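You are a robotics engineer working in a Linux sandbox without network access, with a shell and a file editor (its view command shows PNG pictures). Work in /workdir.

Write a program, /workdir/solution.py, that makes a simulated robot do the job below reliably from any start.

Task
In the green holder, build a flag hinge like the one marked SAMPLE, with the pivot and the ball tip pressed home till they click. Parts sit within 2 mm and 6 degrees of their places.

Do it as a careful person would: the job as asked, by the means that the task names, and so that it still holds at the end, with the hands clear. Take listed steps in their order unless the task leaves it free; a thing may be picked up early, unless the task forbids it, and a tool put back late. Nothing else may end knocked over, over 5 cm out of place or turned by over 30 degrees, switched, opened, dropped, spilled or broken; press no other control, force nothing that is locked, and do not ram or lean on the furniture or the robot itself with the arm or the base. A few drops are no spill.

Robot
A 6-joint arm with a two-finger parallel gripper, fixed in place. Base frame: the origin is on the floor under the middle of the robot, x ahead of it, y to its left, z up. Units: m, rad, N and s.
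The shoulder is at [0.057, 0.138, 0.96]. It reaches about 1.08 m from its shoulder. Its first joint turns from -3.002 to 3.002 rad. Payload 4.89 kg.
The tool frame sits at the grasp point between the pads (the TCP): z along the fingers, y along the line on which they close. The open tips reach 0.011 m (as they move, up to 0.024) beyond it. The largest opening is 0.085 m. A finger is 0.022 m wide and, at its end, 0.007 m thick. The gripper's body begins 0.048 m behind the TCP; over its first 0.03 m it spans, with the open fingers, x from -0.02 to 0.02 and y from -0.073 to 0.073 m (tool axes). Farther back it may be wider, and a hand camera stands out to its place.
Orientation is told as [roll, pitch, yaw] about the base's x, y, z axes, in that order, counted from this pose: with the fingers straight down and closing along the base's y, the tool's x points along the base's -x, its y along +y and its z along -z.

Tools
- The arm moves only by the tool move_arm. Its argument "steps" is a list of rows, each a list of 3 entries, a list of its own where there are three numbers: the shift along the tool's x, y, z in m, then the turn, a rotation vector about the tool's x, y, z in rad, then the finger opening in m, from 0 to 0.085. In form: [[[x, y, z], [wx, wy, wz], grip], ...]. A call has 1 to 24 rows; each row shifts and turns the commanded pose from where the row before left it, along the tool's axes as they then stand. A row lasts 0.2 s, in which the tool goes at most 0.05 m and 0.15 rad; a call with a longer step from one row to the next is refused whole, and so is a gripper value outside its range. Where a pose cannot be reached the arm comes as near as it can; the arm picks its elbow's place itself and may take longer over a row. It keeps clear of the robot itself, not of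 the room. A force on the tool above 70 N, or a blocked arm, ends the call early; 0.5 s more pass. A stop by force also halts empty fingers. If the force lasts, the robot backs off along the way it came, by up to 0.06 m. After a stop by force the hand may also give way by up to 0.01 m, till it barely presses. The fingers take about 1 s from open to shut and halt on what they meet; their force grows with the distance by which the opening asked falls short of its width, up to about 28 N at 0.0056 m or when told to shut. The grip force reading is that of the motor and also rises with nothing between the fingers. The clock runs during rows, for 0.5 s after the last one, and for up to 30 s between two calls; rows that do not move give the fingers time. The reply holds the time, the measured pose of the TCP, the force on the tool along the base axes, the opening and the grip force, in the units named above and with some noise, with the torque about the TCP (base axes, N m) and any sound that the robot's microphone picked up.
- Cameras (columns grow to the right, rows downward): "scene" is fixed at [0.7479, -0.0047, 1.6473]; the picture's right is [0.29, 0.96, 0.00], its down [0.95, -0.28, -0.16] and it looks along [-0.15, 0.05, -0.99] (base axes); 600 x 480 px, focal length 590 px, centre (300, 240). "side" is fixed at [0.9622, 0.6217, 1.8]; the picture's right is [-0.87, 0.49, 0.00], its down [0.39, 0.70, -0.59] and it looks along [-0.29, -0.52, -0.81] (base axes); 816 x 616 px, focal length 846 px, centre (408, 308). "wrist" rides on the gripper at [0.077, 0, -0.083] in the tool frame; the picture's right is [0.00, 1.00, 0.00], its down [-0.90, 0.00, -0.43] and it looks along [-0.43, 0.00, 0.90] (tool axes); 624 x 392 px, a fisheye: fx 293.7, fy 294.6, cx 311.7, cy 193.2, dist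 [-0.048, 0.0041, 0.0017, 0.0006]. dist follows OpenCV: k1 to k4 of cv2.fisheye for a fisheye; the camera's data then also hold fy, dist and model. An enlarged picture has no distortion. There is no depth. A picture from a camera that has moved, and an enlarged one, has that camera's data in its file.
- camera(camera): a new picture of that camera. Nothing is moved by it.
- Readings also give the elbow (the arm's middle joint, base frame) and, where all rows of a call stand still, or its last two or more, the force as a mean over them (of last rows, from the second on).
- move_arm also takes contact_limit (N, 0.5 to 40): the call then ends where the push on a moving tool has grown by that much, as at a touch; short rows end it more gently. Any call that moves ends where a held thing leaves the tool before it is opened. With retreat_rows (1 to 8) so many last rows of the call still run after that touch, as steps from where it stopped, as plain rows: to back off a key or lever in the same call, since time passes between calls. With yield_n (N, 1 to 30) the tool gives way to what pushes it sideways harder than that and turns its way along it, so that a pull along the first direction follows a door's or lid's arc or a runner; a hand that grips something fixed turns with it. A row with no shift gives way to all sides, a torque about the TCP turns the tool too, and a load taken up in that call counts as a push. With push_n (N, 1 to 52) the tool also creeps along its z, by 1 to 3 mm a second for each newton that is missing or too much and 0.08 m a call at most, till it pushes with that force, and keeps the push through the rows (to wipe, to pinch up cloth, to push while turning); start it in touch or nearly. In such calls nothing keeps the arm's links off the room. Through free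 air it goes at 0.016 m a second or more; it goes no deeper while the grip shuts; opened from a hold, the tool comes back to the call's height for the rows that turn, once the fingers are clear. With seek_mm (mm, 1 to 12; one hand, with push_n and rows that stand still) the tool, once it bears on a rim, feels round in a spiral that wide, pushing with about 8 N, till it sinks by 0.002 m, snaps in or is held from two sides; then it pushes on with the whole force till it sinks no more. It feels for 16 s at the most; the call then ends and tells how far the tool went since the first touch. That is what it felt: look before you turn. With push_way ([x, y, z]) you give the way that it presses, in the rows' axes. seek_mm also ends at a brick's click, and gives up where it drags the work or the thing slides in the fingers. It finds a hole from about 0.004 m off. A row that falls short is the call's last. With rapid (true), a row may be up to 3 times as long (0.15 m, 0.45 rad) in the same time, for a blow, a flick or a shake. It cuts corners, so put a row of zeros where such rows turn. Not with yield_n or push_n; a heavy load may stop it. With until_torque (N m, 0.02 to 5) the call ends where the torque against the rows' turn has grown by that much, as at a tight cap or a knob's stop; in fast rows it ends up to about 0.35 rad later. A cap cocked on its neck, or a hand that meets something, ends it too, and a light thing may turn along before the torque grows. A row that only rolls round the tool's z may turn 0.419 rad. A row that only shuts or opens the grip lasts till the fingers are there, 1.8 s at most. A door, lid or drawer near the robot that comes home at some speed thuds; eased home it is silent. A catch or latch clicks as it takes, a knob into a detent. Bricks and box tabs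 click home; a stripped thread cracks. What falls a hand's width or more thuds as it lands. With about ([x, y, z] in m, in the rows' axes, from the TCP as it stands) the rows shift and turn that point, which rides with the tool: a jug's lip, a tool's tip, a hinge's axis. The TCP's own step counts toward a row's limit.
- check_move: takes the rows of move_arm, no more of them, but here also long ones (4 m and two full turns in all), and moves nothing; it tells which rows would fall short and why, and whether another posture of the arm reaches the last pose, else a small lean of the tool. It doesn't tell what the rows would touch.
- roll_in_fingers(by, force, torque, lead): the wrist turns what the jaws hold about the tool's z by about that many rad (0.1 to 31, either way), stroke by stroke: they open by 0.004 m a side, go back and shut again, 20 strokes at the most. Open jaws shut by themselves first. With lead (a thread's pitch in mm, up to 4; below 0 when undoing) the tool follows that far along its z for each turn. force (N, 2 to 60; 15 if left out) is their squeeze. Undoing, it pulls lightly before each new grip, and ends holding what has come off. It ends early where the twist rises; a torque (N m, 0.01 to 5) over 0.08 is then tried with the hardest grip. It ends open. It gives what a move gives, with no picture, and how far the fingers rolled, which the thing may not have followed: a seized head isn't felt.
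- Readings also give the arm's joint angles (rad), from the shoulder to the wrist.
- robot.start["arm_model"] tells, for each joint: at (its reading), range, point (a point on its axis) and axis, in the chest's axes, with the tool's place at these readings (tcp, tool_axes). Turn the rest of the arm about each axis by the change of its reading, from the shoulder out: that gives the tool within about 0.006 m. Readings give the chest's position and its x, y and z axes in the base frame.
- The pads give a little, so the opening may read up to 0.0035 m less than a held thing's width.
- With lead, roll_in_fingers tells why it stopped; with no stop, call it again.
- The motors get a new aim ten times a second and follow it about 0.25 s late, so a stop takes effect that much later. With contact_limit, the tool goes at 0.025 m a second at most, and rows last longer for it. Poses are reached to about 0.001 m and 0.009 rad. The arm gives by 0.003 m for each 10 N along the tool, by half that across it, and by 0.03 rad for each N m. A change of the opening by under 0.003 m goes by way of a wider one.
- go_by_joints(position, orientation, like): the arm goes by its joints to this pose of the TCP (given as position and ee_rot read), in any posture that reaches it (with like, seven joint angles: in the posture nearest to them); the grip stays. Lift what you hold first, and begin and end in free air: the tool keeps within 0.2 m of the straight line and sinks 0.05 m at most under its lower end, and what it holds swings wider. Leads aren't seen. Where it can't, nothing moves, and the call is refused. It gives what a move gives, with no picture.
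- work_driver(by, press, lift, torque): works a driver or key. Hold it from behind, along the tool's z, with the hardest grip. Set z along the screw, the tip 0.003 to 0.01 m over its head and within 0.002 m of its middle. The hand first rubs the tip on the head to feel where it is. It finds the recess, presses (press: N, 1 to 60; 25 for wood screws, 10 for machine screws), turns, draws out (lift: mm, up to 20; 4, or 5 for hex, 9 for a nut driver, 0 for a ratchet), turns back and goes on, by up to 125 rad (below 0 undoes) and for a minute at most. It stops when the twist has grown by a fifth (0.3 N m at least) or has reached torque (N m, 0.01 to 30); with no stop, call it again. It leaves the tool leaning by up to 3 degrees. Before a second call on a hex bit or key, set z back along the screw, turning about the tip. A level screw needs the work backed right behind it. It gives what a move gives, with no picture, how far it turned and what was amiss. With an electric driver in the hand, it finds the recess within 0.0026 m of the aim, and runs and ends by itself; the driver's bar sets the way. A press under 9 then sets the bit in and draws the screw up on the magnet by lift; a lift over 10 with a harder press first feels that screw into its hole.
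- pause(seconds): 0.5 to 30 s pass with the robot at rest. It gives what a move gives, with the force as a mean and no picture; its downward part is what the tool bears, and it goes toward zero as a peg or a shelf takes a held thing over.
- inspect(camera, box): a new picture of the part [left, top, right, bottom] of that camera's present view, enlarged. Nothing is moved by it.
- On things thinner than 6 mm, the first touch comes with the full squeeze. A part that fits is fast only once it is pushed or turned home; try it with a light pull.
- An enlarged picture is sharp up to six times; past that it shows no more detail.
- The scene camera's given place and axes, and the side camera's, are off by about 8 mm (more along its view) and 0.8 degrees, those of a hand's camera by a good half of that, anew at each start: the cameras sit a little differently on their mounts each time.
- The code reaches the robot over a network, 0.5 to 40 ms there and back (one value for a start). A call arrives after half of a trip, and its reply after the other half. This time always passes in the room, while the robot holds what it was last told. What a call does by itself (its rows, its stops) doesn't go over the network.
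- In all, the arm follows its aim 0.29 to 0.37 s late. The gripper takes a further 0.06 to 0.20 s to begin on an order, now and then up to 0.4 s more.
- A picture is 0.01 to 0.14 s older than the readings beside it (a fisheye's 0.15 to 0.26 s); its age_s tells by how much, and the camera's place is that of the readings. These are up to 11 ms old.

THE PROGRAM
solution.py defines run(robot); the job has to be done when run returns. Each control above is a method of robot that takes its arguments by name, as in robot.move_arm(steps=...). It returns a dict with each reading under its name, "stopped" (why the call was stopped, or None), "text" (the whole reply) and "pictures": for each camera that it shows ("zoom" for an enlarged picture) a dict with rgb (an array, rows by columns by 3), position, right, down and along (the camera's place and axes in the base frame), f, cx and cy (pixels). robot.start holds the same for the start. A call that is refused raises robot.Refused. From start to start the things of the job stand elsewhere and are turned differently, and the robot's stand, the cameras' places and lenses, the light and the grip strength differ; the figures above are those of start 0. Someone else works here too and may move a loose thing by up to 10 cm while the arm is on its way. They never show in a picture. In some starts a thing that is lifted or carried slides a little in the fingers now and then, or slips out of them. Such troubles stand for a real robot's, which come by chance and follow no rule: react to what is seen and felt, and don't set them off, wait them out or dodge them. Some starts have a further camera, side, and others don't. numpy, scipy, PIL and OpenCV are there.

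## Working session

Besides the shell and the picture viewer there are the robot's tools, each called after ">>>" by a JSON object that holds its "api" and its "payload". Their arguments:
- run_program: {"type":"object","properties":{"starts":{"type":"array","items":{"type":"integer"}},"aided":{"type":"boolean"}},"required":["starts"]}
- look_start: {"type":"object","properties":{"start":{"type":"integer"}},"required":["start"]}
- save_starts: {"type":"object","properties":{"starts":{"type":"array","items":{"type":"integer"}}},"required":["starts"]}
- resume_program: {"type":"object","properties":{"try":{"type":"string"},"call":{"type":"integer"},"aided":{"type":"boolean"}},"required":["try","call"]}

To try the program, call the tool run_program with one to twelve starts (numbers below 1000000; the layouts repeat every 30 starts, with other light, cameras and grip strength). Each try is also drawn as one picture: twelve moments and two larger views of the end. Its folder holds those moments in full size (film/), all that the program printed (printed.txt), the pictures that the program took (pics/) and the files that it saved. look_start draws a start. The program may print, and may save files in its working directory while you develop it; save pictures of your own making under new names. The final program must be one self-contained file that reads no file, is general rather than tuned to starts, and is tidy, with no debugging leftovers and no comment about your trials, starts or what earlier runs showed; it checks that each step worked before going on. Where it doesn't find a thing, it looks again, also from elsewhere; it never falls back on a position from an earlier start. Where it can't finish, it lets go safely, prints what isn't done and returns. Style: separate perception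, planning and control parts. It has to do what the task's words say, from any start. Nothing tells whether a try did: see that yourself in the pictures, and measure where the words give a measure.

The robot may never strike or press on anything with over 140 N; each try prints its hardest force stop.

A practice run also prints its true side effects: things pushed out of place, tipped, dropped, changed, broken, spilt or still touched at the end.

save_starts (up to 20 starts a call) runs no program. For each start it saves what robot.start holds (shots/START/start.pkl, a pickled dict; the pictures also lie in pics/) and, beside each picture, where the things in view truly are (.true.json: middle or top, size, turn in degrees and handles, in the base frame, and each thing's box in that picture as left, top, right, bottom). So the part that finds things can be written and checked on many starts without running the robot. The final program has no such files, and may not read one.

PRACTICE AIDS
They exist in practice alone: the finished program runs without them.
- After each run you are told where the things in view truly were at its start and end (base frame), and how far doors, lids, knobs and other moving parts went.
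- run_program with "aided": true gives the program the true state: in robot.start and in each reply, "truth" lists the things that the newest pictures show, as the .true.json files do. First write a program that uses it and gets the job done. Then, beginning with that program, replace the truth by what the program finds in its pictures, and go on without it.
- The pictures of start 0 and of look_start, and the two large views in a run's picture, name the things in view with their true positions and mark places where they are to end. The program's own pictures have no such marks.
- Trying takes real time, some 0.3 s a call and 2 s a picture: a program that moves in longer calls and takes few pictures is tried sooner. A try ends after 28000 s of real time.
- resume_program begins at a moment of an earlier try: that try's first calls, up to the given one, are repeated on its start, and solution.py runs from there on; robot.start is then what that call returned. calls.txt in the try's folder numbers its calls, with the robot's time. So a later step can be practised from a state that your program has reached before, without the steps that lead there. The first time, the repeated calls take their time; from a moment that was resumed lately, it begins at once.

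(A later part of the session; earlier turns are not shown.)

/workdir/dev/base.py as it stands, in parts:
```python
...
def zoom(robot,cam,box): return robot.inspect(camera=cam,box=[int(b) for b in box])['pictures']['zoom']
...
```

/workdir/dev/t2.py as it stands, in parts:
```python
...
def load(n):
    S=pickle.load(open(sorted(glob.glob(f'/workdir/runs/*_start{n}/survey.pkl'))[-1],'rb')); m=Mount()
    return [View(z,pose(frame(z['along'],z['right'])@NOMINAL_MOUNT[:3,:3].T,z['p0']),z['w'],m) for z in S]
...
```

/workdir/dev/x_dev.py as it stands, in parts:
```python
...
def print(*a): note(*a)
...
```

>>> {"api": "run_program", "payload": {"starts": [3000,3031,3062,3093,3124,3155,3186,3217,3248,3279]}}

```text
start 3000: the program ran to its end; ended at 413 s after 248 calls; force stops 0; side effects: none; picture: runs/042_start3000/film.png
truly, at the start (base frame, m): short hinge wing middle [0.706, -0.068, 0.773], turned 164.0 degrees; brass washer middle [0.702, 0.222, 0.771], turned -98.0 degrees; black ball race middle [0.696, 0.176, 0.774], turned -98.0 degrees; brass washer middle [0.689, 0.131, 0.771], turned -98.0 degrees; long hinge wing middle [0.743, 0.009, 0.772], turned 179.0 degrees; stepped pivot middle [0.749, 0.204, 0.812], turned -98.0 degrees; ball tip middle [0.749, 0.158, 0.775], turned 85.0 degrees; parts board middle [0.718, 0.173, 0.772], turned -98.0 degrees
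truly, at the end (base frame, m): short hinge wing middle [0.86, 0.065, 0.781], turned -90.0 degrees; brass washer middle [0.86, 0.084, 0.805], turned -105.0 degrees; black ball race middle [0.86, 0.084, 0.811], turned -108.0 degrees; brass washer middle [0.86, 0.084, 0.816], turned -104.0 degrees; long hinge wing middle [0.86, 0.119, 0.84], turned 91.0 degrees; stepped pivot middle [0.86, 0.085, 0.823], turned -105.0 degrees; ball tip middle [0.86, 0.085, 0.88], turned 89.0 degrees; parts board middle [0.718, 0.173, 0.772], turned -98.0 degrees; parts board middle [0.82, -0.105, 0.768], turned -90.0 degrees; raking hook middle [1.24, 0.229, 0.937], turned -87.0 degrees
truly, parts that move: press ram slides from 0 (shut) to 86 (open) mm: -0 at the start, -0 to -0 on the way, -0 at the end
The hinge is built.

start 3031: the program ran to its end; ended at 396 s after 229 calls; force stops 0; side effects: none; picture: runs/042_start3031/film.png
truly, at the start (base frame, m): short hinge wing middle [0.866, -0.048, 0.778], turned 12.0 degrees; brass washer middle [0.797, 0.2, 0.771], turned -123.0 degrees; black ball race middle [0.772, 0.161, 0.774], turned -123.0 degrees; brass washer middle [0.747, 0.123, 0.771], turned -123.0 degrees; long hinge wing middle [0.924, -0.278, 0.772], turned -166.0 degrees; stepped pivot middle [0.832, 0.164, 0.812], turned -123.0 degrees; ball tip middle [0.796, 0.109, 0.775], turned -123.0 degrees
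truly, at the end (base frame, m): short hinge wing middle [0.91, 0.016, 0.781], turned -90.0 degrees; brass washer middle [0.91, 0.034, 0.805], turned -134.0 degrees; black ball race middle [0.91, 0.034, 0.811], turned -128.0 degrees; brass washer middle [0.91, 0.035, 0.816], turned -120.0 degrees; long hinge wing middle [0.91, 0.069, 0.84], turned 91.0 degrees; stepped pivot middle [0.91, 0.035, 0.823], turned -126.0 degrees; ball tip middle [0.91, 0.035, 0.88], turned -134.0 degrees; parts board middle [0.79, 0.149, 0.772], turned -123.0 degrees; parts board middle [0.87, -0.155, 0.768], turned -90.0 degrees; raking hook middle [1.29, 0.179, 0.937], turned -87.0 degrees
truly, parts that move: press ram slides from 0 (shut) to 86 (open) mm: -0 at the start, -0 to -0 on the way, -0 at the end; hinge's free leaf turns from 178 (shut) to 0 (open) degrees: -0 at the start, -0 to -0 on the way, -0 at the end
The hinge is built.

start 3062: the program ran to its end; ended at 415 s after 241 calls; force stops 0; side effects: none; picture: runs/042_start3062/film.png
truly, at the start (base frame, m): short hinge wing middle [0.654, -0.136, 0.757], turned 91.0 degrees; brass washer middle [0.752, 0.095, 0.771], turned -126.0 degrees; black ball race middle [0.725, 0.057, 0.774], turned -126.0 degrees; brass washer middle [0.698, 0.02, 0.771], turned -126.0 degrees; long hinge wing middle [0.783, -0.311, 0.772], turned 45.0 degrees; stepped pivot middle [0.785, 0.057, 0.812], turned -126.0 degrees; ball tip middle [0.747, 0.004, 0.775], turned -126.0 degrees; parts board middle [0.742, 0.044, 0.772], turned -126.0 degrees; parts board middle [0.736, -0.166, 0.768], turned -114.0 degrees
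truly, at the end (base frame, m): short hinge wing middle [0.86, -0.035, 0.781], turned -90.0 degrees; brass washer middle [0.86, -0.015, 0.805], turned -145.0 degrees; black ball race middle [0.86, -0.015, 0.811], turned -129.0 degrees; brass washer middle [0.86, -0.016, 0.816], turned -115.0 degrees; long hinge wing middle [0.86, 0.019, 0.84], turned 90.0 degrees; stepped pivot middle [0.86, -0.015, 0.823], turned -125.0 degrees; ball tip middle [0.86, -0.015, 0.88], turned -132.0 degrees; parts board middle [0.742, 0.044, 0.772], turned -126.0 degrees; parts board middle [0.736, -0.166, 0.768], turned -114.0 degrees; raking hook middle [1.24, 0.129, 0.937], turned -87.0 degrees
truly, parts that move: press ram slides from 0 (shut) to 86 (open) mm: -0 at the start, -0 to -0 on the way, -0 at the end; hinge's free leaf turns from 178 (shut) to 0 (open) degrees: -0 at the start, -0 to -0 on the way, -0 at the end
The hinge is built.

start 3093: the program ran to its end; ended at 500 s after 289 calls; force stops 0; side effects: none; picture: runs/042_start3093/film.png
truly, at the start (base frame, m): short hinge wing middle [0.653, -0.345, 0.773], turned 45.0 degrees; brass washer middle [0.695, 0.071, 0.771], turned -95.0 degrees; black ball race middle [0.691, 0.025, 0.774], turned -95.0 degrees; brass washer middle [0.686, -0.021, 0.771], turned -95.0 degrees; long hinge wing middle [0.694, -0.134, 0.772], turned -59.0 degrees; stepped pivot middle [0.742, 0.055, 0.812], turned -95.0 degrees; ball tip middle [0.735, 0.023, 0.775], turned 160.0 degrees
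truly, at the end (base frame, m): short hinge wing middle [0.81, -0.084, 0.781], turned -90.0 degrees; brass washer middle [0.811, -0.065, 0.805], turned -103.0 degrees; black ball race middle [0.811, -0.065, 0.811], turned -73.0 degrees; brass washer middle [0.81, -0.065, 0.816], turned -90.0 degrees; long hinge wing middle [0.81, -0.031, 0.84], turned 90.0 degrees; stepped pivot middle [0.81, -0.065, 0.823], turned 123.0 degrees; ball tip middle [0.81, -0.065, 0.88], turned 149.0 degrees; parts board middle [0.712, 0.023, 0.772], turned -95.0 degrees; parts board middle [0.77, -0.255, 0.768], turned -90.0 degrees; raking hook middle [1.19, 0.079, 0.937], turned -87.0 degrees
truly, parts that move: press ram slides from 0 (shut) to 86 (open) mm: -0 at the start, -0 to -0 on the way, -0 at the end
Mishap: the arm was stopped on its way: stopped in row 13: the held thing left the tool; the commanded pose is now the measured one.
The hinge is built.

start 3124: the program ran to its end; ended at 512 s after 287 calls; force stops 0; side effects: none; picture: runs/042_start3124/film.png
truly, at the start (base frame, m): short hinge wing middle [0.638, -0.283, 0.757], turned 84.0 degrees; brass washer middle [0.78, 0.153, 0.771], turned -53.0 degrees; black ball race middle [0.808, 0.116, 0.774], turned -53.0 degrees; brass washer middle [0.835, 0.08, 0.771], turned -53.0 degrees; long hinge wing middle [0.839, -0.279, 0.772], turned 82.0 degrees; stepped pivot middle [0.826, 0.174, 0.812], turned -53.0 degrees; ball tip middle [0.865, 0.122, 0.775], turned -53.0 degrees; parts board middle [0.825, 0.13, 0.772], turned -53.0 degrees
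truly, at the end (base frame, m): short hinge wing middle [0.81, -0.084, 0.781], turned -90.0 degrees; brass washer middle [0.81, -0.066, 0.816], turned -66.0 degrees; black ball race middle [0.81, -0.065, 0.811], turned -60.0 degrees; brass washer middle [0.81, -0.065, 0.805], turned -76.0 degrees; long hinge wing middle [0.809, -0.031, 0.84], turned 91.0 degrees; stepped pivot middle [0.81, -0.065, 0.823], turned -63.0 degrees; ball tip middle [0.81, -0.065, 0.88], turned -70.0 degrees; parts board middle [0.825, 0.13, 0.772], turned -53.0 degrees; parts board middle [0.715, -0.259, 0.768], turned -90.0 degrees; raking hook middle [1.19, 0.079, 0.937], turned -87.0 degrees
truly, parts that move: press ram slides from 0 (shut) to 86 (open) mm: -0 at the start, -0 to -0 on the way, -0 at the end; hinge's free leaf turns from 178 (shut) to 0 (open) degrees: -0 at the start, -0 to -0 on the way, -0 at the end
Mishap: the arm was stopped on its way: stopped in row 17: the held thing left the tool; the commanded pose is now the measured one.
Mishap: the arm was stopped on its way: stopped in row 8: the held thing left the tool; the commanded pose is now the measured one.
The hinge is built.

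start 3155: the program ran to its end; ended at 387 s after 234 calls; force stops 0; side effects: none; picture: runs/042_start3155/film.png
truly, at the start (base frame, m): short hinge wing middle [0.87, -0.113, 0.783], turned -76.0 degrees; brass washer middle [0.826, 0.278, 0.771], turned -79.0 degrees; black ball race middle [0.834, 0.233, 0.774], turned -79.0 degrees; brass washer middle [0.843, 0.187, 0.771], turned -79.0 degrees; long hinge wing middle [0.701, -0.151, 0.772], turned -154.0 degrees; stepped pivot middle [0.876, 0.276, 0.812], turned -79.0 degrees; ball tip middle [0.888, 0.212, 0.775], turned -79.0 degrees
truly, at the end (base frame, m): short hinge wing middle [0.86, 0.016, 0.781], turned -90.0 degrees; brass washer middle [0.86, 0.035, 0.816], turned -92.0 degrees; black ball race middle [0.86, 0.035, 0.811], turned -92.0 degrees; brass washer middle [0.86, 0.035, 0.805], turned -105.0 degrees; long hinge wing middle [0.86, 0.069, 0.84], turned 89.0 degrees; stepped pivot middle [0.86, 0.035, 0.823], turned -90.0 degrees; ball tip middle [0.86, 0.035, 0.88], turned -88.0 degrees; parts board middle [0.844, -0.125, 0.768], turned -102.0 degrees; parts board middle [0.856, 0.237, 0.772], turned -79.0 degrees; raking hook middle [1.24, 0.179, 0.937], turned -87.0 degrees
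truly, parts that move: press ram slides from 0 (shut) to 86 (open) mm: -0 at the start, -0 to -0 on the way, -0 at the end
The hinge is built.

start 3186: the program ran to its end; ended at 393 s after 224 calls; force stops 0; side effects: none; picture: runs/042_start3186/film.png
truly, at the start (base frame, m): short hinge wing middle [0.845, -0.299, 0.773], turned 21.0 degrees; brass washer middle [0.841, 0.245, 0.771], turned -91.0 degrees; black ball race middle [0.84, 0.199, 0.774], turned -91.0 degrees; brass washer middle [0.838, 0.153, 0.771], turned -91.0 degrees; long hinge wing middle [0.638, -0.02, 0.772], turned -132.0 degrees; stepped pivot middle [0.889, 0.233, 0.812], turned -91.0 degrees; ball tip middle [0.899, 0.163, 0.775], turned -118.0 degrees
truly, at the end (base frame, m): short hinge wing middle [0.81, 0.016, 0.781], turned -90.0 degrees; brass washer middle [0.81, 0.035, 0.816], turned -107.0 degrees; black ball race middle [0.81, 0.035, 0.811], turned -96.0 degrees; brass washer middle [0.81, 0.034, 0.805], turned -104.0 degrees; long hinge wing middle [0.81, 0.069, 0.84], turned 90.0 degrees; stepped pivot middle [0.81, 0.035, 0.823], turned -105.0 degrees; ball tip middle [0.81, 0.035, 0.88], turned -125.0 degrees; parts board middle [0.862, 0.198, 0.772], turned -91.0 degrees; parts board middle [0.77, -0.155, 0.768], turned -90.0 degrees; raking hook middle [1.19, 0.179, 0.937], turned -87.0 degrees
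truly, parts that move: press ram slides from 0 (shut) to 86 (open) mm: -0 at the start, -0 to -0 on the way, -0 at the end; hinge's free leaf turns from 178 (shut) to 0 (open) degrees: -0 at the start, -0 to -0 on the way, -0 at the end; hinge's free leaf turns from 178 (shut) to 0 (open) degrees: -0 at the start, -0 to -0 on the way, -0 at the end
The hinge is built.

start 3217: the program ran to its end; ended at 424 s after 249 calls; force stops 0; side effects: none; picture: runs/042_start3217/film.png
truly, at the start (base frame, m): short hinge wing middle [0.676, -0.106, 0.773], turned -141.0 degrees; brass washer middle [0.843, 0.287, 0.771], turned -79.0 degrees; black ball race middle [0.851, 0.241, 0.774], turned -79.0 degrees; brass washer middle [0.86, 0.196, 0.771], turned -79.0 degrees; long hinge wing middle [0.777, 0.073, 0.772], turned 51.0 degrees; stepped pivot middle [0.893, 0.285, 0.812], turned -79.0 degrees; ball tip middle [0.898, 0.205, 0.775], turned 2.0 degrees
truly, at the end (base frame, m): short hinge wing middle [0.86, 0.065, 0.781], turned -90.0 degrees; brass washer middle [0.86, 0.084, 0.816], turned -105.0 degrees; black ball race middle [0.86, 0.084, 0.811], turned -98.0 degrees; brass washer middle [0.86, 0.084, 0.805], turned -76.0 degrees; long hinge wing middle [0.861, 0.119, 0.84], turned 89.0 degrees; stepped pivot middle [0.86, 0.085, 0.823], turned -99.0 degrees; ball tip middle [0.86, 0.085, 0.88], turned -12.0 degrees; parts board middle [0.873, 0.245, 0.772], turned -79.0 degrees; parts board middle [0.82, -0.105, 0.768], turned -90.0 degrees; raking hook middle [1.24, 0.229, 0.937], turned -87.0 degrees
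The hinge is built.

start 3248: the program ran to its end; ended at 387 s after 225 calls; force stops 0; side effects: none; picture: runs/042_start3248/film.png
truly, at the start (base frame, m): short hinge wing middle [0.899, -0.146, 0.773], turned -71.0 degrees; brass washer middle [0.751, 0.204, 0.771], turned -116.0 degrees; black ball race middle [0.731, 0.163, 0.774], turned -116.0 degrees; brass washer middle [0.711, 0.121, 0.771], turned -116.0 degrees; long hinge wing middle [0.766, -0.07, 0.772], turned 121.0 degrees; stepped pivot middle [0.79, 0.173, 0.812], turned -116.0 degrees; ball tip middle [0.752, 0.109, 0.775], turned -82.0 degrees
truly, at the end (base frame, m): short hinge wing middle [0.86, -0.034, 0.781], turned -90.0 degrees; brass washer middle [0.86, -0.015, 0.816], turned -129.0 degrees; black ball race middle [0.86, -0.015, 0.811], turned -119.0 degrees; brass washer middle [0.86, -0.015, 0.805], turned -135.0 degrees; long hinge wing middle [0.86, 0.019, 0.84], turned 90.0 degrees; stepped pivot middle [0.86, -0.015, 0.823], turned -136.0 degrees; ball tip middle [0.86, -0.015, 0.88], turned -96.0 degrees; parts board middle [0.751, 0.153, 0.772], turned -116.0 degrees; parts board middle [0.82, -0.205, 0.768], turned -90.0 degrees; raking hook middle [1.24, 0.129, 0.937], turned -87.0 degrees
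truly, parts that move: press ram slides from 0 (shut) to 86 (open) mm: -0 at the start, -0 to -0 on the way, -0 at the end
The hinge is built.

start 3279: the program ran to its end; ended at 390 s after 230 calls; force stops 0; side effects: none; picture: runs/042_start3279/film.png
truly, at the start (base frame, m): short hinge wing middle [0.642, -0.267, 0.783], turned -145.0 degrees; brass washer middle [0.694, 0.137, 0.771], turned -70.0 degrees; black ball race middle [0.71, 0.094, 0.774], turned -70.0 degrees; brass washer middle [0.725, 0.051, 0.771], turned -70.0 degrees; long hinge wing middle [0.817, -0.177, 0.772], turned 171.0 degrees; stepped pivot middle [0.744, 0.144, 0.812], turned -70.0 degrees; ball tip middle [0.782, 0.057, 0.775], turned -81.0 degrees; parts board middle [0.686, -0.212, 0.768], turned -94.0 degrees
truly, at the end (base frame, m): short hinge wing middle [0.81, -0.034, 0.781], turned -90.0 degrees; brass washer middle [0.811, -0.015, 0.816], turned -76.0 degrees; black ball race middle [0.81, -0.015, 0.811], turned -90.0 degrees; brass washer middle [0.81, -0.015, 0.805], turned -82.0 degrees; long hinge wing middle [0.81, 0.019, 0.84], turned 90.0 degrees; stepped pivot middle [0.81, -0.015, 0.823], turned -82.0 degrees; ball tip middle [0.81, -0.015, 0.88], turned -119.0 degrees; parts board middle [0.73, 0.102, 0.772], turned -70.0 degrees; parts board middle [0.686, -0.212, 0.768], turned -94.0 degrees; raking hook middle [1.19, 0.129, 0.937], turned -87.0 degrees
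The hinge is built.
```

>>> {"api": "run_program", "payload": {"starts": [3310,3341,3372,3403,3434,3465,3496,3527,3558,3589]}}

```text
start 3310: the program ran to its end; ended at 540 s after 313 calls; force stops 0; side effects: none; picture: runs/043_start3310/film.png
truly, at the start (base frame, m): short hinge wing middle [0.734, -0.032, 0.773], turned -108.0 degrees; brass washer middle [0.875, 0.388, 0.771], turned -107.0 degrees; black ball race middle [0.862, 0.344, 0.774], turned -107.0 degrees; brass washer middle [0.848, 0.3, 0.771], turned -107.0 degrees; long hinge wing middle [0.746, 0.091, 0.772], turned 159.0 degrees; stepped pivot middle [0.919, 0.363, 0.812], turned -107.0 degrees; ball tip middle [0.909, 0.315, 0.775], turned -170.0 degrees; parts board middle [0.87, -0.055, 0.768], turned -90.0 degrees
truly, at the end (base frame, m): short hinge wing middle [0.91, 0.116, 0.781], turned -90.0 degrees; brass washer middle [0.91, 0.134, 0.816], turned -129.0 degrees; black ball race middle [0.91, 0.135, 0.811], turned -110.0 degrees; brass washer middle [0.91, 0.135, 0.805], turned -120.0 degrees; long hinge wing middle [0.91, 0.169, 0.84], turned 90.0 degrees; stepped pivot middle [0.91, 0.135, 0.823], turned -120.0 degrees; ball tip middle [0.91, 0.135, 0.88], turned 169.0 degrees; parts board middle [0.883, 0.338, 0.772], turned -107.0 degrees; parts board middle [0.87, -0.055, 0.768], turned -90.0 degrees; raking hook middle [1.29, 0.279, 0.937], turned -87.0 degrees
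truly, parts that move: press ram slides from 0 (shut) to 86 (open) mm: -0 at the start, -0 to -0 on the way, -0 at the end; hinge's free leaf turns from 178 (shut) to 0 (open) degrees: -0 at the start, -0 to -0 on the way, -0 at the end; hinge's free leaf turns from 178 (shut) to 0 (open) degrees: -0 at the start, -0 to -0 on the way, -0 at the end; hinge's free leaf turns from 178 (shut) to 0 (open) degrees: -0 at the start, -0 to -0 on the way, -0 at the end
Mishap: the ball race is not where it was.
The hinge is built.

start 3341: the program ran to its end; ended at 494 s after 285 calls; force stops 0; side effects: none; picture: runs/043_start3341/film.png
truly, at the start (base frame, m): short hinge wing middle [0.708, -0.184, 0.773], turned -18.0 degrees; brass washer middle [0.755, 0.162, 0.771], turned -99.0 degrees; black ball race middle [0.748, 0.117, 0.774], turned -99.0 degrees; brass washer middle [0.741, 0.072, 0.771], turned -99.0 degrees; long hinge wing middle [0.794, -0.103, 0.756], turned 103.0 degrees; stepped pivot middle [0.802, 0.144, 0.812], turned -99.0 degrees; ball tip middle [0.781, 0.117, 0.775], turned -96.0 degrees
truly, at the end (base frame, m): short hinge wing middle [0.86, -0.085, 0.781], turned -91.0 degrees; brass washer middle [0.86, -0.065, 0.816], turned -116.0 degrees; black ball race middle [0.86, -0.066, 0.811], turned -124.0 degrees; brass washer middle [0.86, -0.066, 0.805], turned -110.0 degrees; long hinge wing middle [0.861, -0.031, 0.84], turned 90.0 degrees; stepped pivot middle [0.86, -0.065, 0.823], turned -120.0 degrees; ball tip middle [0.86, -0.065, 0.88], turned -112.0 degrees; parts board middle [0.769, 0.114, 0.772], turned -99.0 degrees; parts board middle [0.82, -0.255, 0.768], turned -90.0 degrees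; raking hook middle [1.24, 0.079, 0.937], turned -87.0 degrees
truly, parts that move: press ram slides from 0 (shut) to 86 (open) mm: -0 at the start, -0 to -0 on the way, -0 at the end
The hinge is built.

start 3372: the program ran to its end; ended at 427 s after 253 calls; force stops 0; side effects: none; picture: runs/043_start3372/film.png
truly, at the start (base frame, m): short hinge wing middle [0.773, 0.441, 0.777], turned 23.0 degrees; brass washer middle [0.578, 0.602, 0.771], turned -32.0 degrees; black ball race middle [0.617, 0.577, 0.774], turned -32.0 degrees; brass washer middle [0.656, 0.553, 0.771], turned -32.0 degrees; long hinge wing middle [0.876, 0.218, 0.772], turned 45.0 degrees; stepped pivot middle [0.614, 0.637, 0.812], turned -32.0 degrees; ball tip middle [0.669, 0.602, 0.775], turned -32.0 degrees
truly, at the end (base frame, m): short hinge wing middle [0.703, 0.443, 0.781], turned -44.0 degrees; brass washer middle [0.689, 0.456, 0.805], turned -59.0 degrees; black ball race middle [0.689, 0.456, 0.811], turned -31.0 degrees; brass washer middle [0.689, 0.456, 0.816], turned -46.0 degrees; long hinge wing middle [0.666, 0.48, 0.84], turned 134.0 degrees; stepped pivot middle [0.689, 0.456, 0.823], turned -45.0 degrees; ball tip middle [0.689, 0.456, 0.88], turned -50.0 degrees; parts board middle [0.629, 0.596, 0.772], turned -32.0 degrees; parts board middle [0.795, 0.294, 0.768], turned -45.0 degrees; raking hook middle [0.856, 0.827, 0.937], turned -42.0 degrees
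truly, parts that move: press ram slides from 0 (shut) to 86 (open) mm: -0 at the start, -0 to -0 on the way, -0 at the end; hinge's free leaf turns from 178 (shut) to 0 (open) degrees: -0 at the start, -0 to -0 on the way, -0 at the end
The hinge is built.

start 3403: the program ran to its end; ended at 417 s after 241 calls; force stops 0; side effects: none; picture: runs/043_start3403/film.png
truly, at the start (base frame, m): short hinge wing middle [0.823, -0.071, 0.783], turned 66.0 degrees; brass washer middle [0.798, 0.265, 0.771], turned -88.0 degrees; black ball race middle [0.799, 0.219, 0.774], turned -88.0 degrees; brass washer middle [0.801, 0.173, 0.771], turned -88.0 degrees; long hinge wing middle [0.961, -0.125, 0.772], turned 84.0 degrees; stepped pivot middle [0.847, 0.256, 0.812], turned -88.0 degrees; ball tip middle [0.849, 0.191, 0.775], turned -88.0 degrees; parts board middle [0.821, 0.22, 0.772], turned -88.0 degrees
truly, at the end (base frame, m): short hinge wing middle [0.96, 0.066, 0.781], turned -90.0 degrees; brass washer middle [0.96, 0.085, 0.816], turned -99.0 degrees; black ball race middle [0.96, 0.085, 0.811], turned -123.0 degrees; brass washer middle [0.96, 0.084, 0.805], turned -68.0 degrees; long hinge wing middle [0.961, 0.119, 0.84], turned 90.0 degrees; stepped pivot middle [0.96, 0.085, 0.823], turned -107.0 degrees; ball tip middle [0.96, 0.085, 0.88], turned -167.0 degrees; parts board middle [0.821, 0.22, 0.772], turned -88.0 degrees; parts board middle [0.848, -0.039, 0.768], turned -97.0 degrees; raking hook middle [1.34, 0.229, 0.937], turned -87.0 degrees
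truly, parts that move: press ram slides from 0 (shut) to 86 (open) mm: -0 at the start, -0 to -0 on the way, -0 at the end; hinge's free leaf turns from 178 (shut) to 0 (open) degrees: -0 at the start, -0 to -0 on the way, -0 at the end
Mishap: the ball tip is not where it was.
The hinge is built.

start 3434: the program ran to its end; ended at 478 s after 259 calls; force stops 0; side effects: none; picture: runs/043_start3434/film.png
truly, at the start (base frame, m): short hinge wing middle [0.856, -0.356, 0.779], turned 44.0 degrees; brass washer middle [0.862, 0.129, 0.771], turned -100.0 degrees; black ball race middle [0.854, 0.084, 0.774], turned -100.0 degrees; brass washer middle [0.846, 0.039, 0.771], turned -100.0 degrees; long hinge wing middle [0.81, -0.118, 0.772], turned -164.0 degrees; stepped pivot middle [0.909, 0.11, 0.812], turned -100.0 degrees; ball tip middle [0.897, 0.046, 0.775], turned -100.0 degrees
truly, at the end (base frame, m): short hinge wing middle [0.91, -0.084, 0.781], turned -90.0 degrees; brass washer middle [0.91, -0.065, 0.816], turned -106.0 degrees; black ball race middle [0.91, -0.065, 0.811], turned -106.0 degrees; brass washer middle [0.91, -0.065, 0.805], turned -103.0 degrees; long hinge wing middle [0.911, -0.031, 0.84], turned 89.0 degrees; stepped pivot middle [0.91, -0.065, 0.823], turned -105.0 degrees; ball tip middle [0.91, -0.065, 0.88], turned -105.0 degrees; parts board middle [0.876, 0.08, 0.772], turned -100.0 degrees; parts board middle [0.878, -0.279, 0.768], turned -113.0 degrees; raking hook middle [1.29, 0.079, 0.937], turned -87.0 degrees
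truly, parts that move: press ram slides from 0 (shut) to 86 (open) mm: -0 at the start, -0 to -0 on the way, -0 at the end; hinge's free leaf turns from 178 (shut) to 0 (open) degrees: -0 at the start, -0 to -0 on the way, -0 at the end
Mishap: the arm was stopped on its way: out of reach in row 22 (row 22: the arm would meet the robot's body; short by 0.012 m and 0.017 rad).
The hinge is built.

start 3465: the program ran to its end; ended at 435 s after 258 calls; force stops 0; side effects: none; picture: runs/043_start3465/film.png
truly, at the start (base frame, m): short hinge wing middle [0.626, -0.028, 0.783], turned 1.0 degrees; brass washer middle [0.685, 0.267, 0.771], turned -61.0 degrees; black ball race middle [0.707, 0.227, 0.774], turned -61.0 degrees; brass washer middle [0.729, 0.186, 0.771], turned -61.0 degrees; long hinge wing middle [0.748, -0.15, 0.772], turned 28.0 degrees; stepped pivot middle [0.733, 0.281, 0.812], turned -61.0 degrees; ball tip middle [0.764, 0.224, 0.775], turned -61.0 degrees; parts board middle [0.726, 0.237, 0.772], turned -61.0 degrees; parts board middle [0.665, -0.014, 0.768], turned -106.0 degrees
truly, at the end (base frame, m): short hinge wing middle [0.81, 0.116, 0.781], turned -90.0 degrees; brass washer middle [0.81, 0.135, 0.816], turned -63.0 degrees; black ball race middle [0.81, 0.135, 0.811], turned -71.0 degrees; brass washer middle [0.81, 0.135, 0.805], turned -57.0 degrees; long hinge wing middle [0.81, 0.169, 0.84], turned 91.0 degrees; stepped pivot middle [0.81, 0.135, 0.823], turned -83.0 degrees; ball tip middle [0.81, 0.135, 0.88], turned -65.0 degrees; parts board middle [0.726, 0.237, 0.772], turned -61.0 degrees; parts board middle [0.665, -0.014, 0.768], turned -106.0 degrees; raking hook middle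 [1.19, 0.279, 0.937], turned -87.0 degrees
truly, parts that move: press ram slides from 0 (shut) to 86 (open) mm: -0 at the start, -0 to -0 on the way, -0 at the end; hinge's free leaf turns from 178 (shut) to 0 (open) degrees: -0 at the start, -0 to -0 on the way, -0 at the end
Mishap: the arm was stopped on its way: stopped in row 8: the held thing left the tool; the commanded pose is now the measured one.
The hinge is built.

start 3496: the program ran to its end; ended at 460 s after 259 calls; force stops 0; side effects: none; picture: runs/043_start3496/film.png
truly, at the start (base frame, m): short hinge wing middle [0.772, -0.117, 0.773], turned -147.0 degrees; brass washer middle [0.869, 0.129, 0.771], turned -91.0 degrees; black ball race middle [0.868, 0.083, 0.774], turned -91.0 degrees; brass washer middle [0.868, 0.037, 0.771], turned -91.0 degrees; long hinge wing middle [0.887, -0.176, 0.776], turned -72.0 degrees; stepped pivot middle [0.918, 0.117, 0.812], turned -91.0 degrees; ball tip middle [0.903, 0.061, 0.775], turned -71.0 degrees; parts board middle [0.82, -0.255, 0.768], turned -90.0 degrees
truly, at the end (base frame, m): short hinge wing middle [0.86, -0.084, 0.781], turned -90.0 degrees; brass washer middle [0.86, -0.065, 0.816], turned -104.0 degrees; black ball race middle [0.86, -0.065, 0.811], turned -108.0 degrees; brass washer middle [0.86, -0.065, 0.805], turned -97.0 degrees; long hinge wing middle [0.86, -0.031, 0.84], turned 90.0 degrees; stepped pivot middle [0.86, -0.065, 0.823], turned -100.0 degrees; ball tip middle [0.86, -0.065, 0.88], turned -89.0 degrees; parts board middle [0.89, 0.082, 0.772], turned -91.0 degrees; parts board middle [0.82, -0.255, 0.768], turned -90.0 degrees; raking hook middle [1.24, 0.079,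 0.937], turned -87.0 degrees
Mishap: the arm was stopped on its way: out of reach in row 22 (row 22: the arm would meet the robot's body; short by 0.01 m and 0.017 rad).
The hinge is built.

start 3527: the program ran to its end; ended at 396 s after 228 calls; force stops 0; side effects: none; picture: runs/043_start3527/film.png
truly, at the start (base frame, m): short hinge wing middle [0.759, -0.157, 0.773], turned 133.0 degrees; brass washer middle [0.729, 0.152, 0.771], turned -63.0 degrees; black ball race middle [0.75, 0.111, 0.774], turned -63.0 degrees; brass washer middle [0.771, 0.07, 0.771], turned -63.0 degrees; long hinge wing middle [0.819, -0.038, 0.772], turned 134.0 degrees; stepped pivot middle [0.778, 0.164, 0.812], turned -63.0 degrees; ball tip middle [0.807, 0.106, 0.775], turned -63.0 degrees; parts board middle [0.77, 0.121, 0.772], turned -63.0 degrees
truly, at the end (base frame, m): short hinge wing middle [0.91, -0.035, 0.781], turned -90.0 degrees; brass washer middle [0.91, -0.016, 0.816], turned -80.0 degrees; black ball race middle [0.91, -0.016, 0.811], turned -74.0 degrees; brass washer middle [0.91, -0.016, 0.805], turned -60.0 degrees; long hinge wing middle [0.91, 0.019, 0.84], turned 90.0 degrees; stepped pivot middle [0.91, -0.015, 0.823], turned -69.0 degrees; ball tip middle [0.91, -0.015, 0.88], turned -76.0 degrees; parts board middle [0.77, 0.121, 0.772], turned -63.0 degrees; parts board middle [0.87, -0.205, 0.768], turned -90.0 degrees; raking hook middle [1.29, 0.129, 0.937], turned -87.0 degrees
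truly, parts that move: press ram slides from 0 (shut) to 86 (open) mm: -0 at the start, -0 to -0 on the way, -0 at the end
The hinge is built.

start 3558: the program ran to its end; ended at 642 s after 368 calls; force stops 0; side effects: none; picture: runs/043_start3558/film.png
truly, at the start (base frame, m): short hinge wing middle [0.715, -0.211, 0.773], turned 71.0 degrees; brass washer middle [0.778, 0.142, 0.771], turned -91.0 degrees; black ball race middle [0.777, 0.096, 0.774], turned -91.0 degrees; brass washer middle [0.776, 0.05, 0.771], turned -91.0 degrees; long hinge wing middle [0.836, -0.367, 0.772], turned 37.0 degrees; stepped pivot middle [0.827, 0.13, 0.812], turned -91.0 degrees; ball tip middle [0.826, 0.095, 0.775], turned 138.0 degrees; parts board middle [0.799, 0.095, 0.772], turned -91.0 degrees
truly, at the end (base frame, m): short hinge wing middle [0.86, -0.084, 0.781], turned -90.0 degrees; brass washer middle [0.86, -0.065, 0.805], turned -110.0 degrees; black ball race middle [0.86, -0.065, 0.811], turned -95.0 degrees; brass washer middle [0.86, -0.065, 0.816], turned -88.0 degrees; long hinge wing middle [0.86, -0.031, 0.84], turned 89.0 degrees; stepped pivot middle [0.86, -0.065, 0.823], turned -105.0 degrees; ball tip middle [0.86, -0.065, 0.88], turned 119.0 degrees; parts board middle [0.799, 0.096, 0.772], turned -91.0 degrees; parts board middle [0.82, -0.255, 0.768], turned -90.0 degrees; raking hook middle [1.24, 0.079, 0.937], turned -87.0 degrees
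truly, parts that move: press ram slides from 0 (shut) to 86 (open) mm: -0 at the start, -0 to -0 on the way, -0 at the end; hinge's free leaf turns from 178 (shut) to 0 (open) degrees: -0 at the start, -0 to -0 on the way, -0 at the end; hinge's free leaf turns from 178 (shut) to 0 (open) degrees: -0 at the start, -0 to -0 on the way, -0 at the end; hinge's free leaf turns from 178 (shut) to 0 (open) degrees: -0 at the start, -0 to -0 on the way, -0 at the end
Mishap: the arm was stopped on its way: stopped in row 13: the held thing left the tool; the commanded pose is now the measured one.
Mishap: the long wing is not where it was.
Mishap: the ball tip has slid in the fingers.
The hinge is built.

start 3589: the program ran to its end; ended at 480 s after 276 calls; force stops 0; side effects: none; picture: runs/043_start3589/film.png
truly, at the start (base frame, m): short hinge wing middle [0.84, -0.266, 0.783], turned 119.0 degrees; brass washer middle [0.973, 0.144, 0.771], turned -122.0 degrees; black ball race middle [0.949, 0.105, 0.774], turned -122.0 degrees; brass washer middle [0.924, 0.066, 0.771], turned -122.0 degrees; long hinge wing middle [0.823, -0.101, 0.772], turned -117.0 degrees; stepped pivot middle [1.009, 0.109, 0.812], turned -122.0 degrees; ball tip middle [0.974, 0.054, 0.775], turned -122.0 degrees
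truly, at the end (base frame, m): short hinge wing middle [0.91, -0.035, 0.781], turned -90.0 degrees; brass washer middle [0.91, -0.016, 0.816], turned -137.0 degrees; black ball race middle [0.91, -0.015, 0.811], turned -132.0 degrees; brass washer middle [0.91, -0.016, 0.805], turned -117.0 degrees; long hinge wing middle [0.91, 0.019, 0.84], turned 90.0 degrees; stepped pivot middle [0.91, -0.015, 0.823], turned -135.0 degrees; ball tip middle [0.91, -0.015, 0.88], turned -159.0 degrees; parts board middle [0.967, 0.094, 0.772], turned -122.0 degrees; parts board middle [0.872, -0.253, 0.768], turned -84.0 degrees; raking hook middle [1.29, 0.129, 0.937], turned -87.0 degrees
truly, parts that move: press ram slides from 0 (shut) to 86 (open) mm: -0 at the start, -0 to -0 on the way, -0 at the end; hinge's free leaf turns from 178 (shut) to 0 (open) degrees: -0 at the start, -0 to -0 on the way, -0 at the end
Mishap: the arm was stopped on its way: stopped in row 9: the held thing left the tool; the commanded pose is now the measured one.
The hinge is built.
```

View /workdir/runs/042_start3124/film.png

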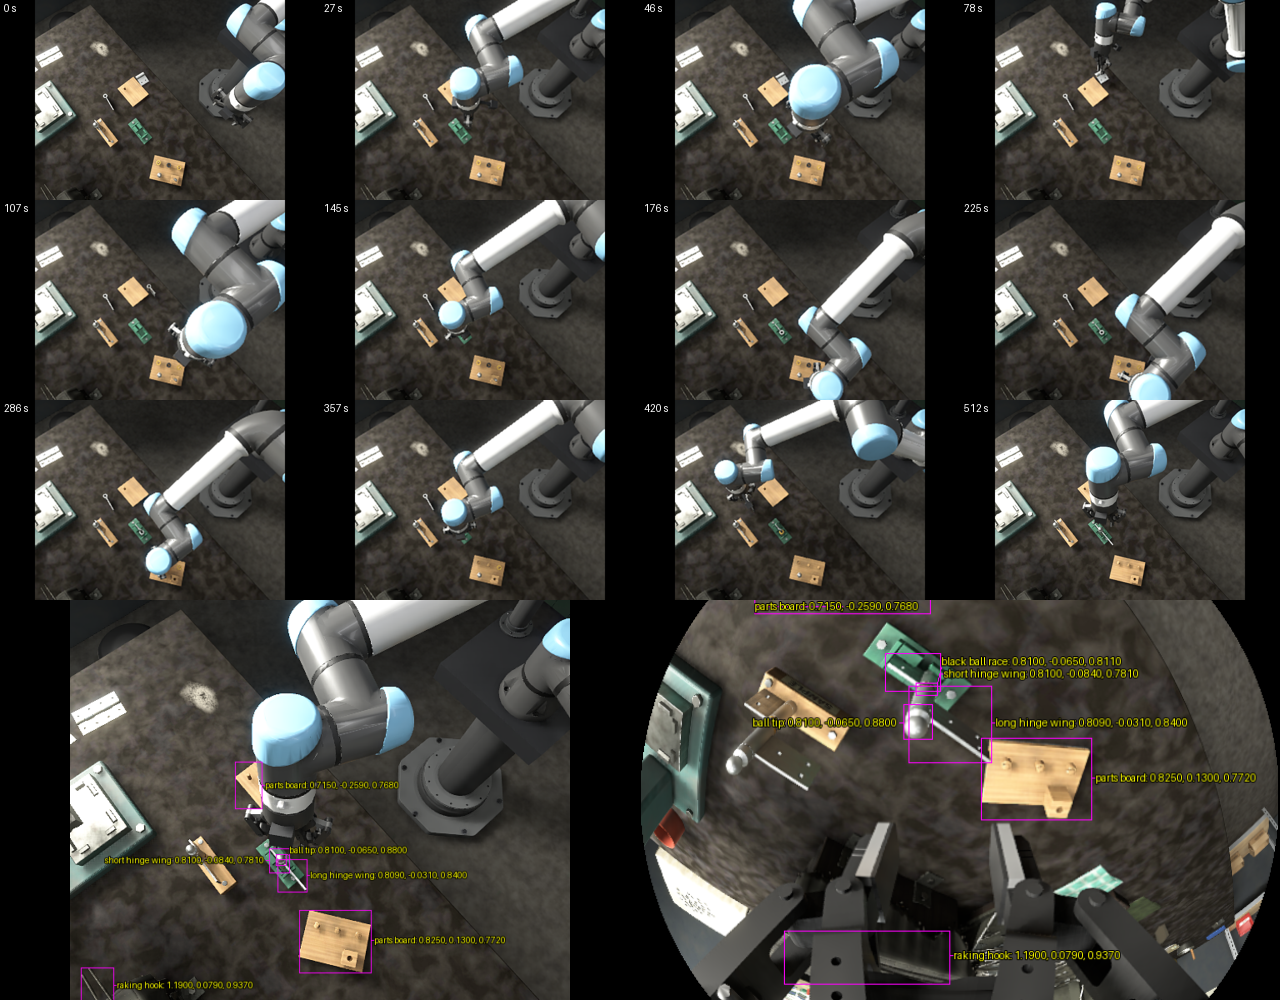

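```bash
cd /workdir/runs; grep -l "robot's body" */printed.txt */log.txt 2>/dev/null; head -c 3500 043_start3434/calls.txt; echo; head -c 2500 043_start3496/calls.txt; ls 043_start3434 043_start3434/pics | head -30
```

```text
043_start3434/printed.txt
043_start3496/printed.txt
024_start88/log.txt
1 1.5 s move_arm
2 3.0 s move_arm
3 5.8 s move_arm
4 5.8 s inspect
5 8.4 s move_arm
6 8.4 s inspect
7 12.2 s move_arm
8 12.2 s inspect
9 15.2 s move_arm
10 15.2 s inspect
11 20.9 s move_arm
12 20.9 s inspect
13 27.0 s move_arm
14 28.1 s move_arm
15 28.1 s inspect
16 34.2 s move_arm
17 35.9 s move_arm
18 35.9 s inspect
19 42.0 s move_arm
20 44.5 s move_arm
21 44.5 s inspect
22 50.7 s move_arm
23 53.6 s move_arm
24 53.6 s inspect
25 59.8 s move_arm
26 64.8 s move_arm
27 64.9 s inspect
28 70.7 s move_arm
29 72.2 s move_arm
30 73.7 s move_arm
31 77.8 s move_arm
32 77.8 s inspect
33 80.4 s move_arm
34 80.4 s inspect
35 83.9 s move_arm
36 83.9 s inspect
37 85.9 s move_arm
38 85.9 s inspect
39 90.0 s move_arm
40 90.0 s inspect
41 93.5 s move_arm
42 93.5 s inspect
43 99.3 s move_arm
44 101.8 s move_arm
45 101.8 s inspect
46 105.4 s move_arm
47 105.4 s inspect
48 111.1 s move_arm
49 111.1 s inspect
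50 113.4 s move_arm
51 113.5 s inspect
52 115.8 s move_arm
53 115.8 s inspect
54 118.2 s move_arm
55 118.2 s inspect
56 120.5 s move_arm
57 120.5 s inspect
58 131.6 s move_arm
59 131.6 s inspect
60 132.1 s inspect
61 134.2 s move_arm
62 134.2 s inspect
63 136.3 s move_arm
64 137.9 s move_arm
65 139.4 s move_arm
66 143.9 s move_arm
67 145.0 s move_arm
68 146.1 s move_arm
69 147.2 s move_arm
70 149.1 s move_arm
71 151.2 s move_arm
72 156.8 s move_arm
73 158.9 s move_arm
74 158.9 s inspect
75 160.6 s move_arm
76 162.1 s move_arm
77 163.6 s move_arm
78 165.1 s move_arm
79 166.6 s move_arm
80 168.1 s move_arm
81 169.6 s move_arm
82 172.1 s move_arm
83 173.2 s move_arm
84 174.5 s move_arm
85 175.6 s move_arm
86 176.7 s move_arm
87 179.4 s move_arm
88 181.2 s move_arm
89 184.3 s move_arm
90 184.3 s inspect
91 188.6 s move_arm
92 188.6 s inspect
93 192.0 s move_arm
94 192.0 s inspect
95 192.5 s inspect
96 194.5 s move_arm
97 194.5 s inspect
98 196.5 s move_arm
99 200.8 s move_arm
100 201.9 s move_arm
101 203.0 s move_arm
102 204.9 s move_arm
103 207.2 s move_arm
104 210.9 s move_arm
105 210.9 s inspect
106 213.4 s move_arm
107 214.9 s move_arm
108 219.2 s move_arm
109 220.5 s move_arm
110 221.6 s move_arm
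111 223.5 s move_arm
112 225.4 s move_arm
113 226.9 s move_arm
114 228.9 s move_arm
115 230.8 s move_arm
116 232.9 s move_arm
117 232.9 s inspect
118 237.2 s move_arm
119 237.3 s inspect
120 241.1 s move_arm
121 241.1 s inspect
122 241.4 s inspect
123 243.2 s move_arm
124 243.2 s inspect
125 244.8 s move_arm
126 246.3 s move_arm
127 247.4 s move_arm
128 248.5 s move_arm
129 250.4 s move_arm
130 252.5 s move_arm
131 256.1 s move_arm
132 256.1 s inspect
133 257.7 s move_arm
134 259.2 s move_arm
135 263.9 s move_arm
136 267.2 s move_arm
137 268.3 s move_arm
138 269.4 s move_arm
139 271.1 s move_arm
140 273.4 s move_arm
141 275.7 s move_arm
142 275.7 s inspect
143 280.1 s move_arm
144 280.1 s inspect
145 283.4 s move_arm
146 283.4 s inspect
147 283.6 s inspect
148 285.4 s move_arm
149 285.4 s inspect
150 287.0 s move_arm
151 288.5 s move_arm
152 290.4 s move_arm
153 291.5 s move_arm
154 292.6 s move_arm
155 294.5 s move_arm
156 296.6 s move_arm
157 300.6 s move_arm
158 300.6 s inspect
159 302.2 s move_arm
160 306.9 s move_arm
161 309.6 s move_arm
162 310.7 s move_arm
163 311.8 s move_arm
164 313.6 s move_arm
165 315.6 s move_arm
166 317.8 s move_arm
167 317.8 s inspect
168 322.1 s move_arm
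169 322.1 s inspect
170 325.5 s move_arm
171 325.5 s inspect
172 325.7 s inspect
173 327.4 s move_arm
174 327.4 s inspect
175 329.0 s move_arm
176 330.5 s move_arm
177 331.6 s
1 1.5 s move_arm
2 2.9 s move_arm
3 6.2 s move_arm
4 6.2 s inspect
5 8.8 s move_arm
6 8.8 s inspect
7 12.5 s move_arm
8 12.5 s inspect
9 15.3 s move_arm
10 15.3 s inspect
11 20.9 s move_arm
12 20.9 s inspect
13 27.0 s move_arm
14 28.1 s move_arm
15 28.1 s inspect
16 34.2 s move_arm
17 35.8 s move_arm
18 35.8 s inspect
19 41.9 s move_arm
20 44.4 s move_arm
21 44.4 s inspect
22 50.5 s move_arm
23 53.4 s move_arm
24 53.4 s inspect
25 59.5 s move_arm
26 64.5 s move_arm
27 64.5 s inspect
28 70.4 s move_arm
29 71.9 s move_arm
30 73.3 s move_arm
31 77.4 s move_arm
32 77.4 s inspect
33 80.0 s move_arm
34 80.0 s inspect
35 83.5 s move_arm
36 83.5 s inspect
37 87.3 s move_arm
38 87.3 s inspect
39 89.6 s move_arm
40 89.6 s inspect
41 93.4 s move_arm
42 93.4 s inspect
43 96.7 s move_arm
44 96.7 s inspect
45 102.4 s move_arm
46 104.7 s move_arm
47 104.7 s inspect
48 108.0 s move_arm
49 108.0 s inspect
50 113.6 s move_arm
51 113.6 s inspect
52 115.9 s move_arm
53 115.9 s inspect
54 118.2 s move_arm
55 118.2 s inspect
56 120.5 s move_arm
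57 120.5 s inspect
58 122.8 s move_arm
59 122.8 s inspect
60 132.7 s move_arm
61 132.7 s inspect
62 133.4 s inspect
63 135.4 s move_arm
64 135.4 s inspect
65 137.6 s move_arm
66 139.0 s move_arm
67 142.0 s move_arm
68 143.1 s move_arm
69 144.1 s move_arm
70 146.0 s move_arm
71 148.0 s move_arm
72 150.9 s move_arm
73 150.9 s inspect
74 152.5 s move_arm
75 153.9 s move_arm
76 155.4 s move_arm
77 156.8 s move_arm
78 158.3 s move_arm
79 159.7 s move_arm
80 161.2 s move_arm
81 162.6 s move_arm
82 165.2 s move_arm
83 166.7 s move_arm
84 167.7 s move_arm
85 169.0 s move_arm
86 170.0 s move_arm
87 171.1 s move_arm
88 172.1 s move_arm
89 174.4 s move_arm
90 176.0 s move_arm
91 178.9 s move_arm
92 178.9 s inspect
93 183.2 s move_arm
94 183.2 s inspect
95 186.6 s move_arm
96 186.6 s inspect
97 187.1 s inspect
98 189.0 s move_arm
99 189.0 s inspect
100 190.9 s move_arm
101 195.2 s move_arm
102 196.2 s move_arm
103 197.3 s move_arm
104 199.3 s move_arm
105 201.6 s move_arm
106 205.3 s move_arm
107 205.3 s inspect
108 207.7 s move_arm
109 209.1 s move_arm
110 213.3 s move_arm
111 214.4 s move_arm
112 215.4 s move_arm
113 217.3 s move_arm
114 218.7 s move_arm
115 220.4 s move_arm
116 222.2 s move_arm
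117 224.1 s move_arm
118 224.1 s inspect
119 228.3 s move_arm
120 228.3 s inspect
121 232.1 s move_arm
122 232.1 s inspect
123 232.3 s inspect
124 234.0 s move_arm
125 234.0 s inspect
126 235.6 s move_arm
127 237.0 s move_arm
128 238.4 s move_arm
129 239.5043_start3434:
calls.txt
film
film.png
pics
printed.txt
solution.py

043_start3434/pics:
000_scene.json
000_scene.png
000_side.json
000_side.png
000_wrist.json
000_wrist.png
005_zoom.json
005_zoom.png
007_zoom.json
007_zoom.png
010_zoom.json
010_zoom.png
012_zoom.json
012_zoom.png
015_zoom.json
015_zoom.png
019_zoom.json
019_zoom.png
023_zoom.json
023_zoom.png
027_zoom.json
```

```bash
cd /workdir/runs; grep -B4 -A3 "robot's body" 024_start88/log.txt | cut -c1-260 | head -30; python - <<'E'
import cv2,numpy as np,glob,json
ims=[]
for r in ('043_start3434','043_start3496'):
    fs=sorted(glob.glob(r+'/film/*')); print(fs)
    for f in [r+'/pics/000_scene.png', fs[0], fs[2]]:
        ims.append(cv2.resize(cv2.imread(f),(500,400)))
    for n in sorted(glob.glob(r+'/pics/*zoom.json'))[7:10]:
        z=json.load(open(n)); print(n,np.round(z['position'],3),np.round(z['along'],2))
cv2.imwrite('/workdir/pics/a.png',np.vstack([np.hstack(ims[:3]),np.hstack(ims[3:])]))
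E
```

```text
   #73 t215.4 [19]  p[723.2, 119.1, 819.9] F[-0.19, -0.05, -1.29] w0.0195 g23.9  
> measure_held
   #74 view 26 rss 266
      find_held [26]  short wing [728.6, 102.0, 781.9] ax [0.048, -0.004, 0.999] yaw -115.1 q 0.81 moved [-2.5, 1.8, 0.6] 5deg
   #75 t217.3 [5]  p[723.2, 119.0, 819.8] F[0.0, -0.6, -1.3] w0.0195 g24.1  {'out of reach, approached as far as the arm can': "row 1 (row 1: the arm would meet the robot's body; short by 0.02 m and 0.052 rad)"}
> measure_held
   #76 view 27 rss 266
      find_held [27]  short wing [728.5, 101.8, 781.7] ax [0.05, -0.004, 0.999] yaw -115.1 q 0.81 moved [-0.1, -0.1, -0.1] 0deg
   #77 t219.2 [5]  p[723.2, 119.0, 819.8] F[0.6, 0.7, -1.8] w0.0195 g23.7  {'out of reach, approached as far as the arm can': "row 1 (row 1: the arm would meet the robot's body; short by 0.019 m and 0.052 rad)"}
> measure_held
   #78 view 28 rss 266
      find_held [28]  short wing [728.5, 101.8, 781.7] ax [0.049, -0.004, 0.999] yaw -115.1 q 0.82 moved [-0.0, 0.0, 0.0] 0deg
   #79 t221.2 [5]  p[723.2, 119.0, 819.8] F[-0.6, -0.2, -0.4] w0.0195 g24.2  {'out of reach, approached as far as the arm can': "row 1 (row 1: the arm would meet the robot's body; short by 0.02 m and 0.052 rad)"}
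> measure_held
   #80 view 29 rss 266
      find_held [29]  short wing [728.5, 101.8, 781.7] ax [0.05, -0.004, 0.999] yaw -115.1 q 0.80 moved [-0.0, -0.0, -0.1] 0deg
   #81 t223.2 [5]  p[723.2, 119.0, 819.8] F[-0.2, 0.1, -1.4] w0.0195 g23.7  {'out of reach, approached as far as the arm can': "row 1 (row 1: the arm would meet the robot's body; short by 0.02 m and 0.052 rad)"}
> measure_held
   #82 view 30 rss 266
      find_held [30]  short wing [728.5, 101.8, 781.7] ax [0.05, -0.004, 0.999] yaw -115.1 q 0.81 moved [0.0, -0.0, -0.0] 0deg
!! there is no way to set the short wing down
Mishap: there is no way to set the short wing down.
> take_bearings
> clear_hand
   #83 t224.8 [5]  p[723.4, 119.0, 826.4] F[0.7, 0.2, -1.8] w0.0195 g23.8  {'out of reach, approached as far as the arm can': "row 1 (row 1: the arm would meet the robot's body; short by 0.004 m and 0.0 rad)"}
> put_aside
   #84 t226.0 [4]  p[722.0, 119.5, 825.4] F[1.1, 0.2, -1.2] w0.0195 g23.7  {'out of reach, approached as far as the arm can': "row 1 (row 1: the arm would meet the robot's body; short by 0.005 m and 0.0 rad)"}
> let_down
   #85 t230.7 [20] push_n=3 p[722.7, 119.0, 803.8] F[0.01, -0.15, -1.48] w0.0195 g23.4  
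   #86 t235.3 [20] push_n=3 p[722.8, 119.2, 788.0] F[-0.06, -0.04, -0.44] w0.0195 g24.1  
['043_start3434/film/00_0s.png', '043_start3434/film/01_27s.png', '043_start3434/film/02_51s.png', '043_start3434/film/03_78s.png', '043_start3434/film/04_105s.png', '043_start3434/film/05_139s.png', '043_start3434/film/06_165s.png', '043_start3434/film/07_205s.png', '043_start3434/film/08_264s.png', '043_start3434/film/09_331s.png', '043_start3434/film/10_388s.png', '043_start3434/film/11_478s.png']
043_start3434/pics/027_zoom.json [0.369 0.576 1.212] [ 0.23  0.36 -0.9 ]
043_start3434/pics/031_zoom.json [ 0.372 -0.575  1.216] [ 0.23 -0.36 -0.9 ]
043_start3434/pics/036_zoom.json [0.214 0.648 1.212] [ 0.14  0.41 -0.9 ]
['043_start3496/film/00_0s.png', '043_start3496/film/01_27s.png', '043_start3496/film/02_51s.png', '043_start3496/film/03_77s.png', '043_start3496/film/04_102s.png', '043_start3496/film/05_133s.png', '043_start3496/film/06_160s.png', '043_start3496/film/07_199s.png', '043_start3496/film/08_254s.png', '043_start3496/film/09_318s.png', '043_start3496/film/10_380s.png', '043_start3496/film/11_460s.png']
043_start3496/pics/027_zoom.json [0.368 0.574 1.213] [ 0.23  0.36 -0.9 ]
043_start3496/pics/031_zoom.json [ 0.368 -0.574  1.216] [ 0.23 -0.36 -0.9 ]
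043_start3496/pics/036_zoom.json [0.215 0.648 1.212] [ 0.13  0.41 -0.9 ]
```

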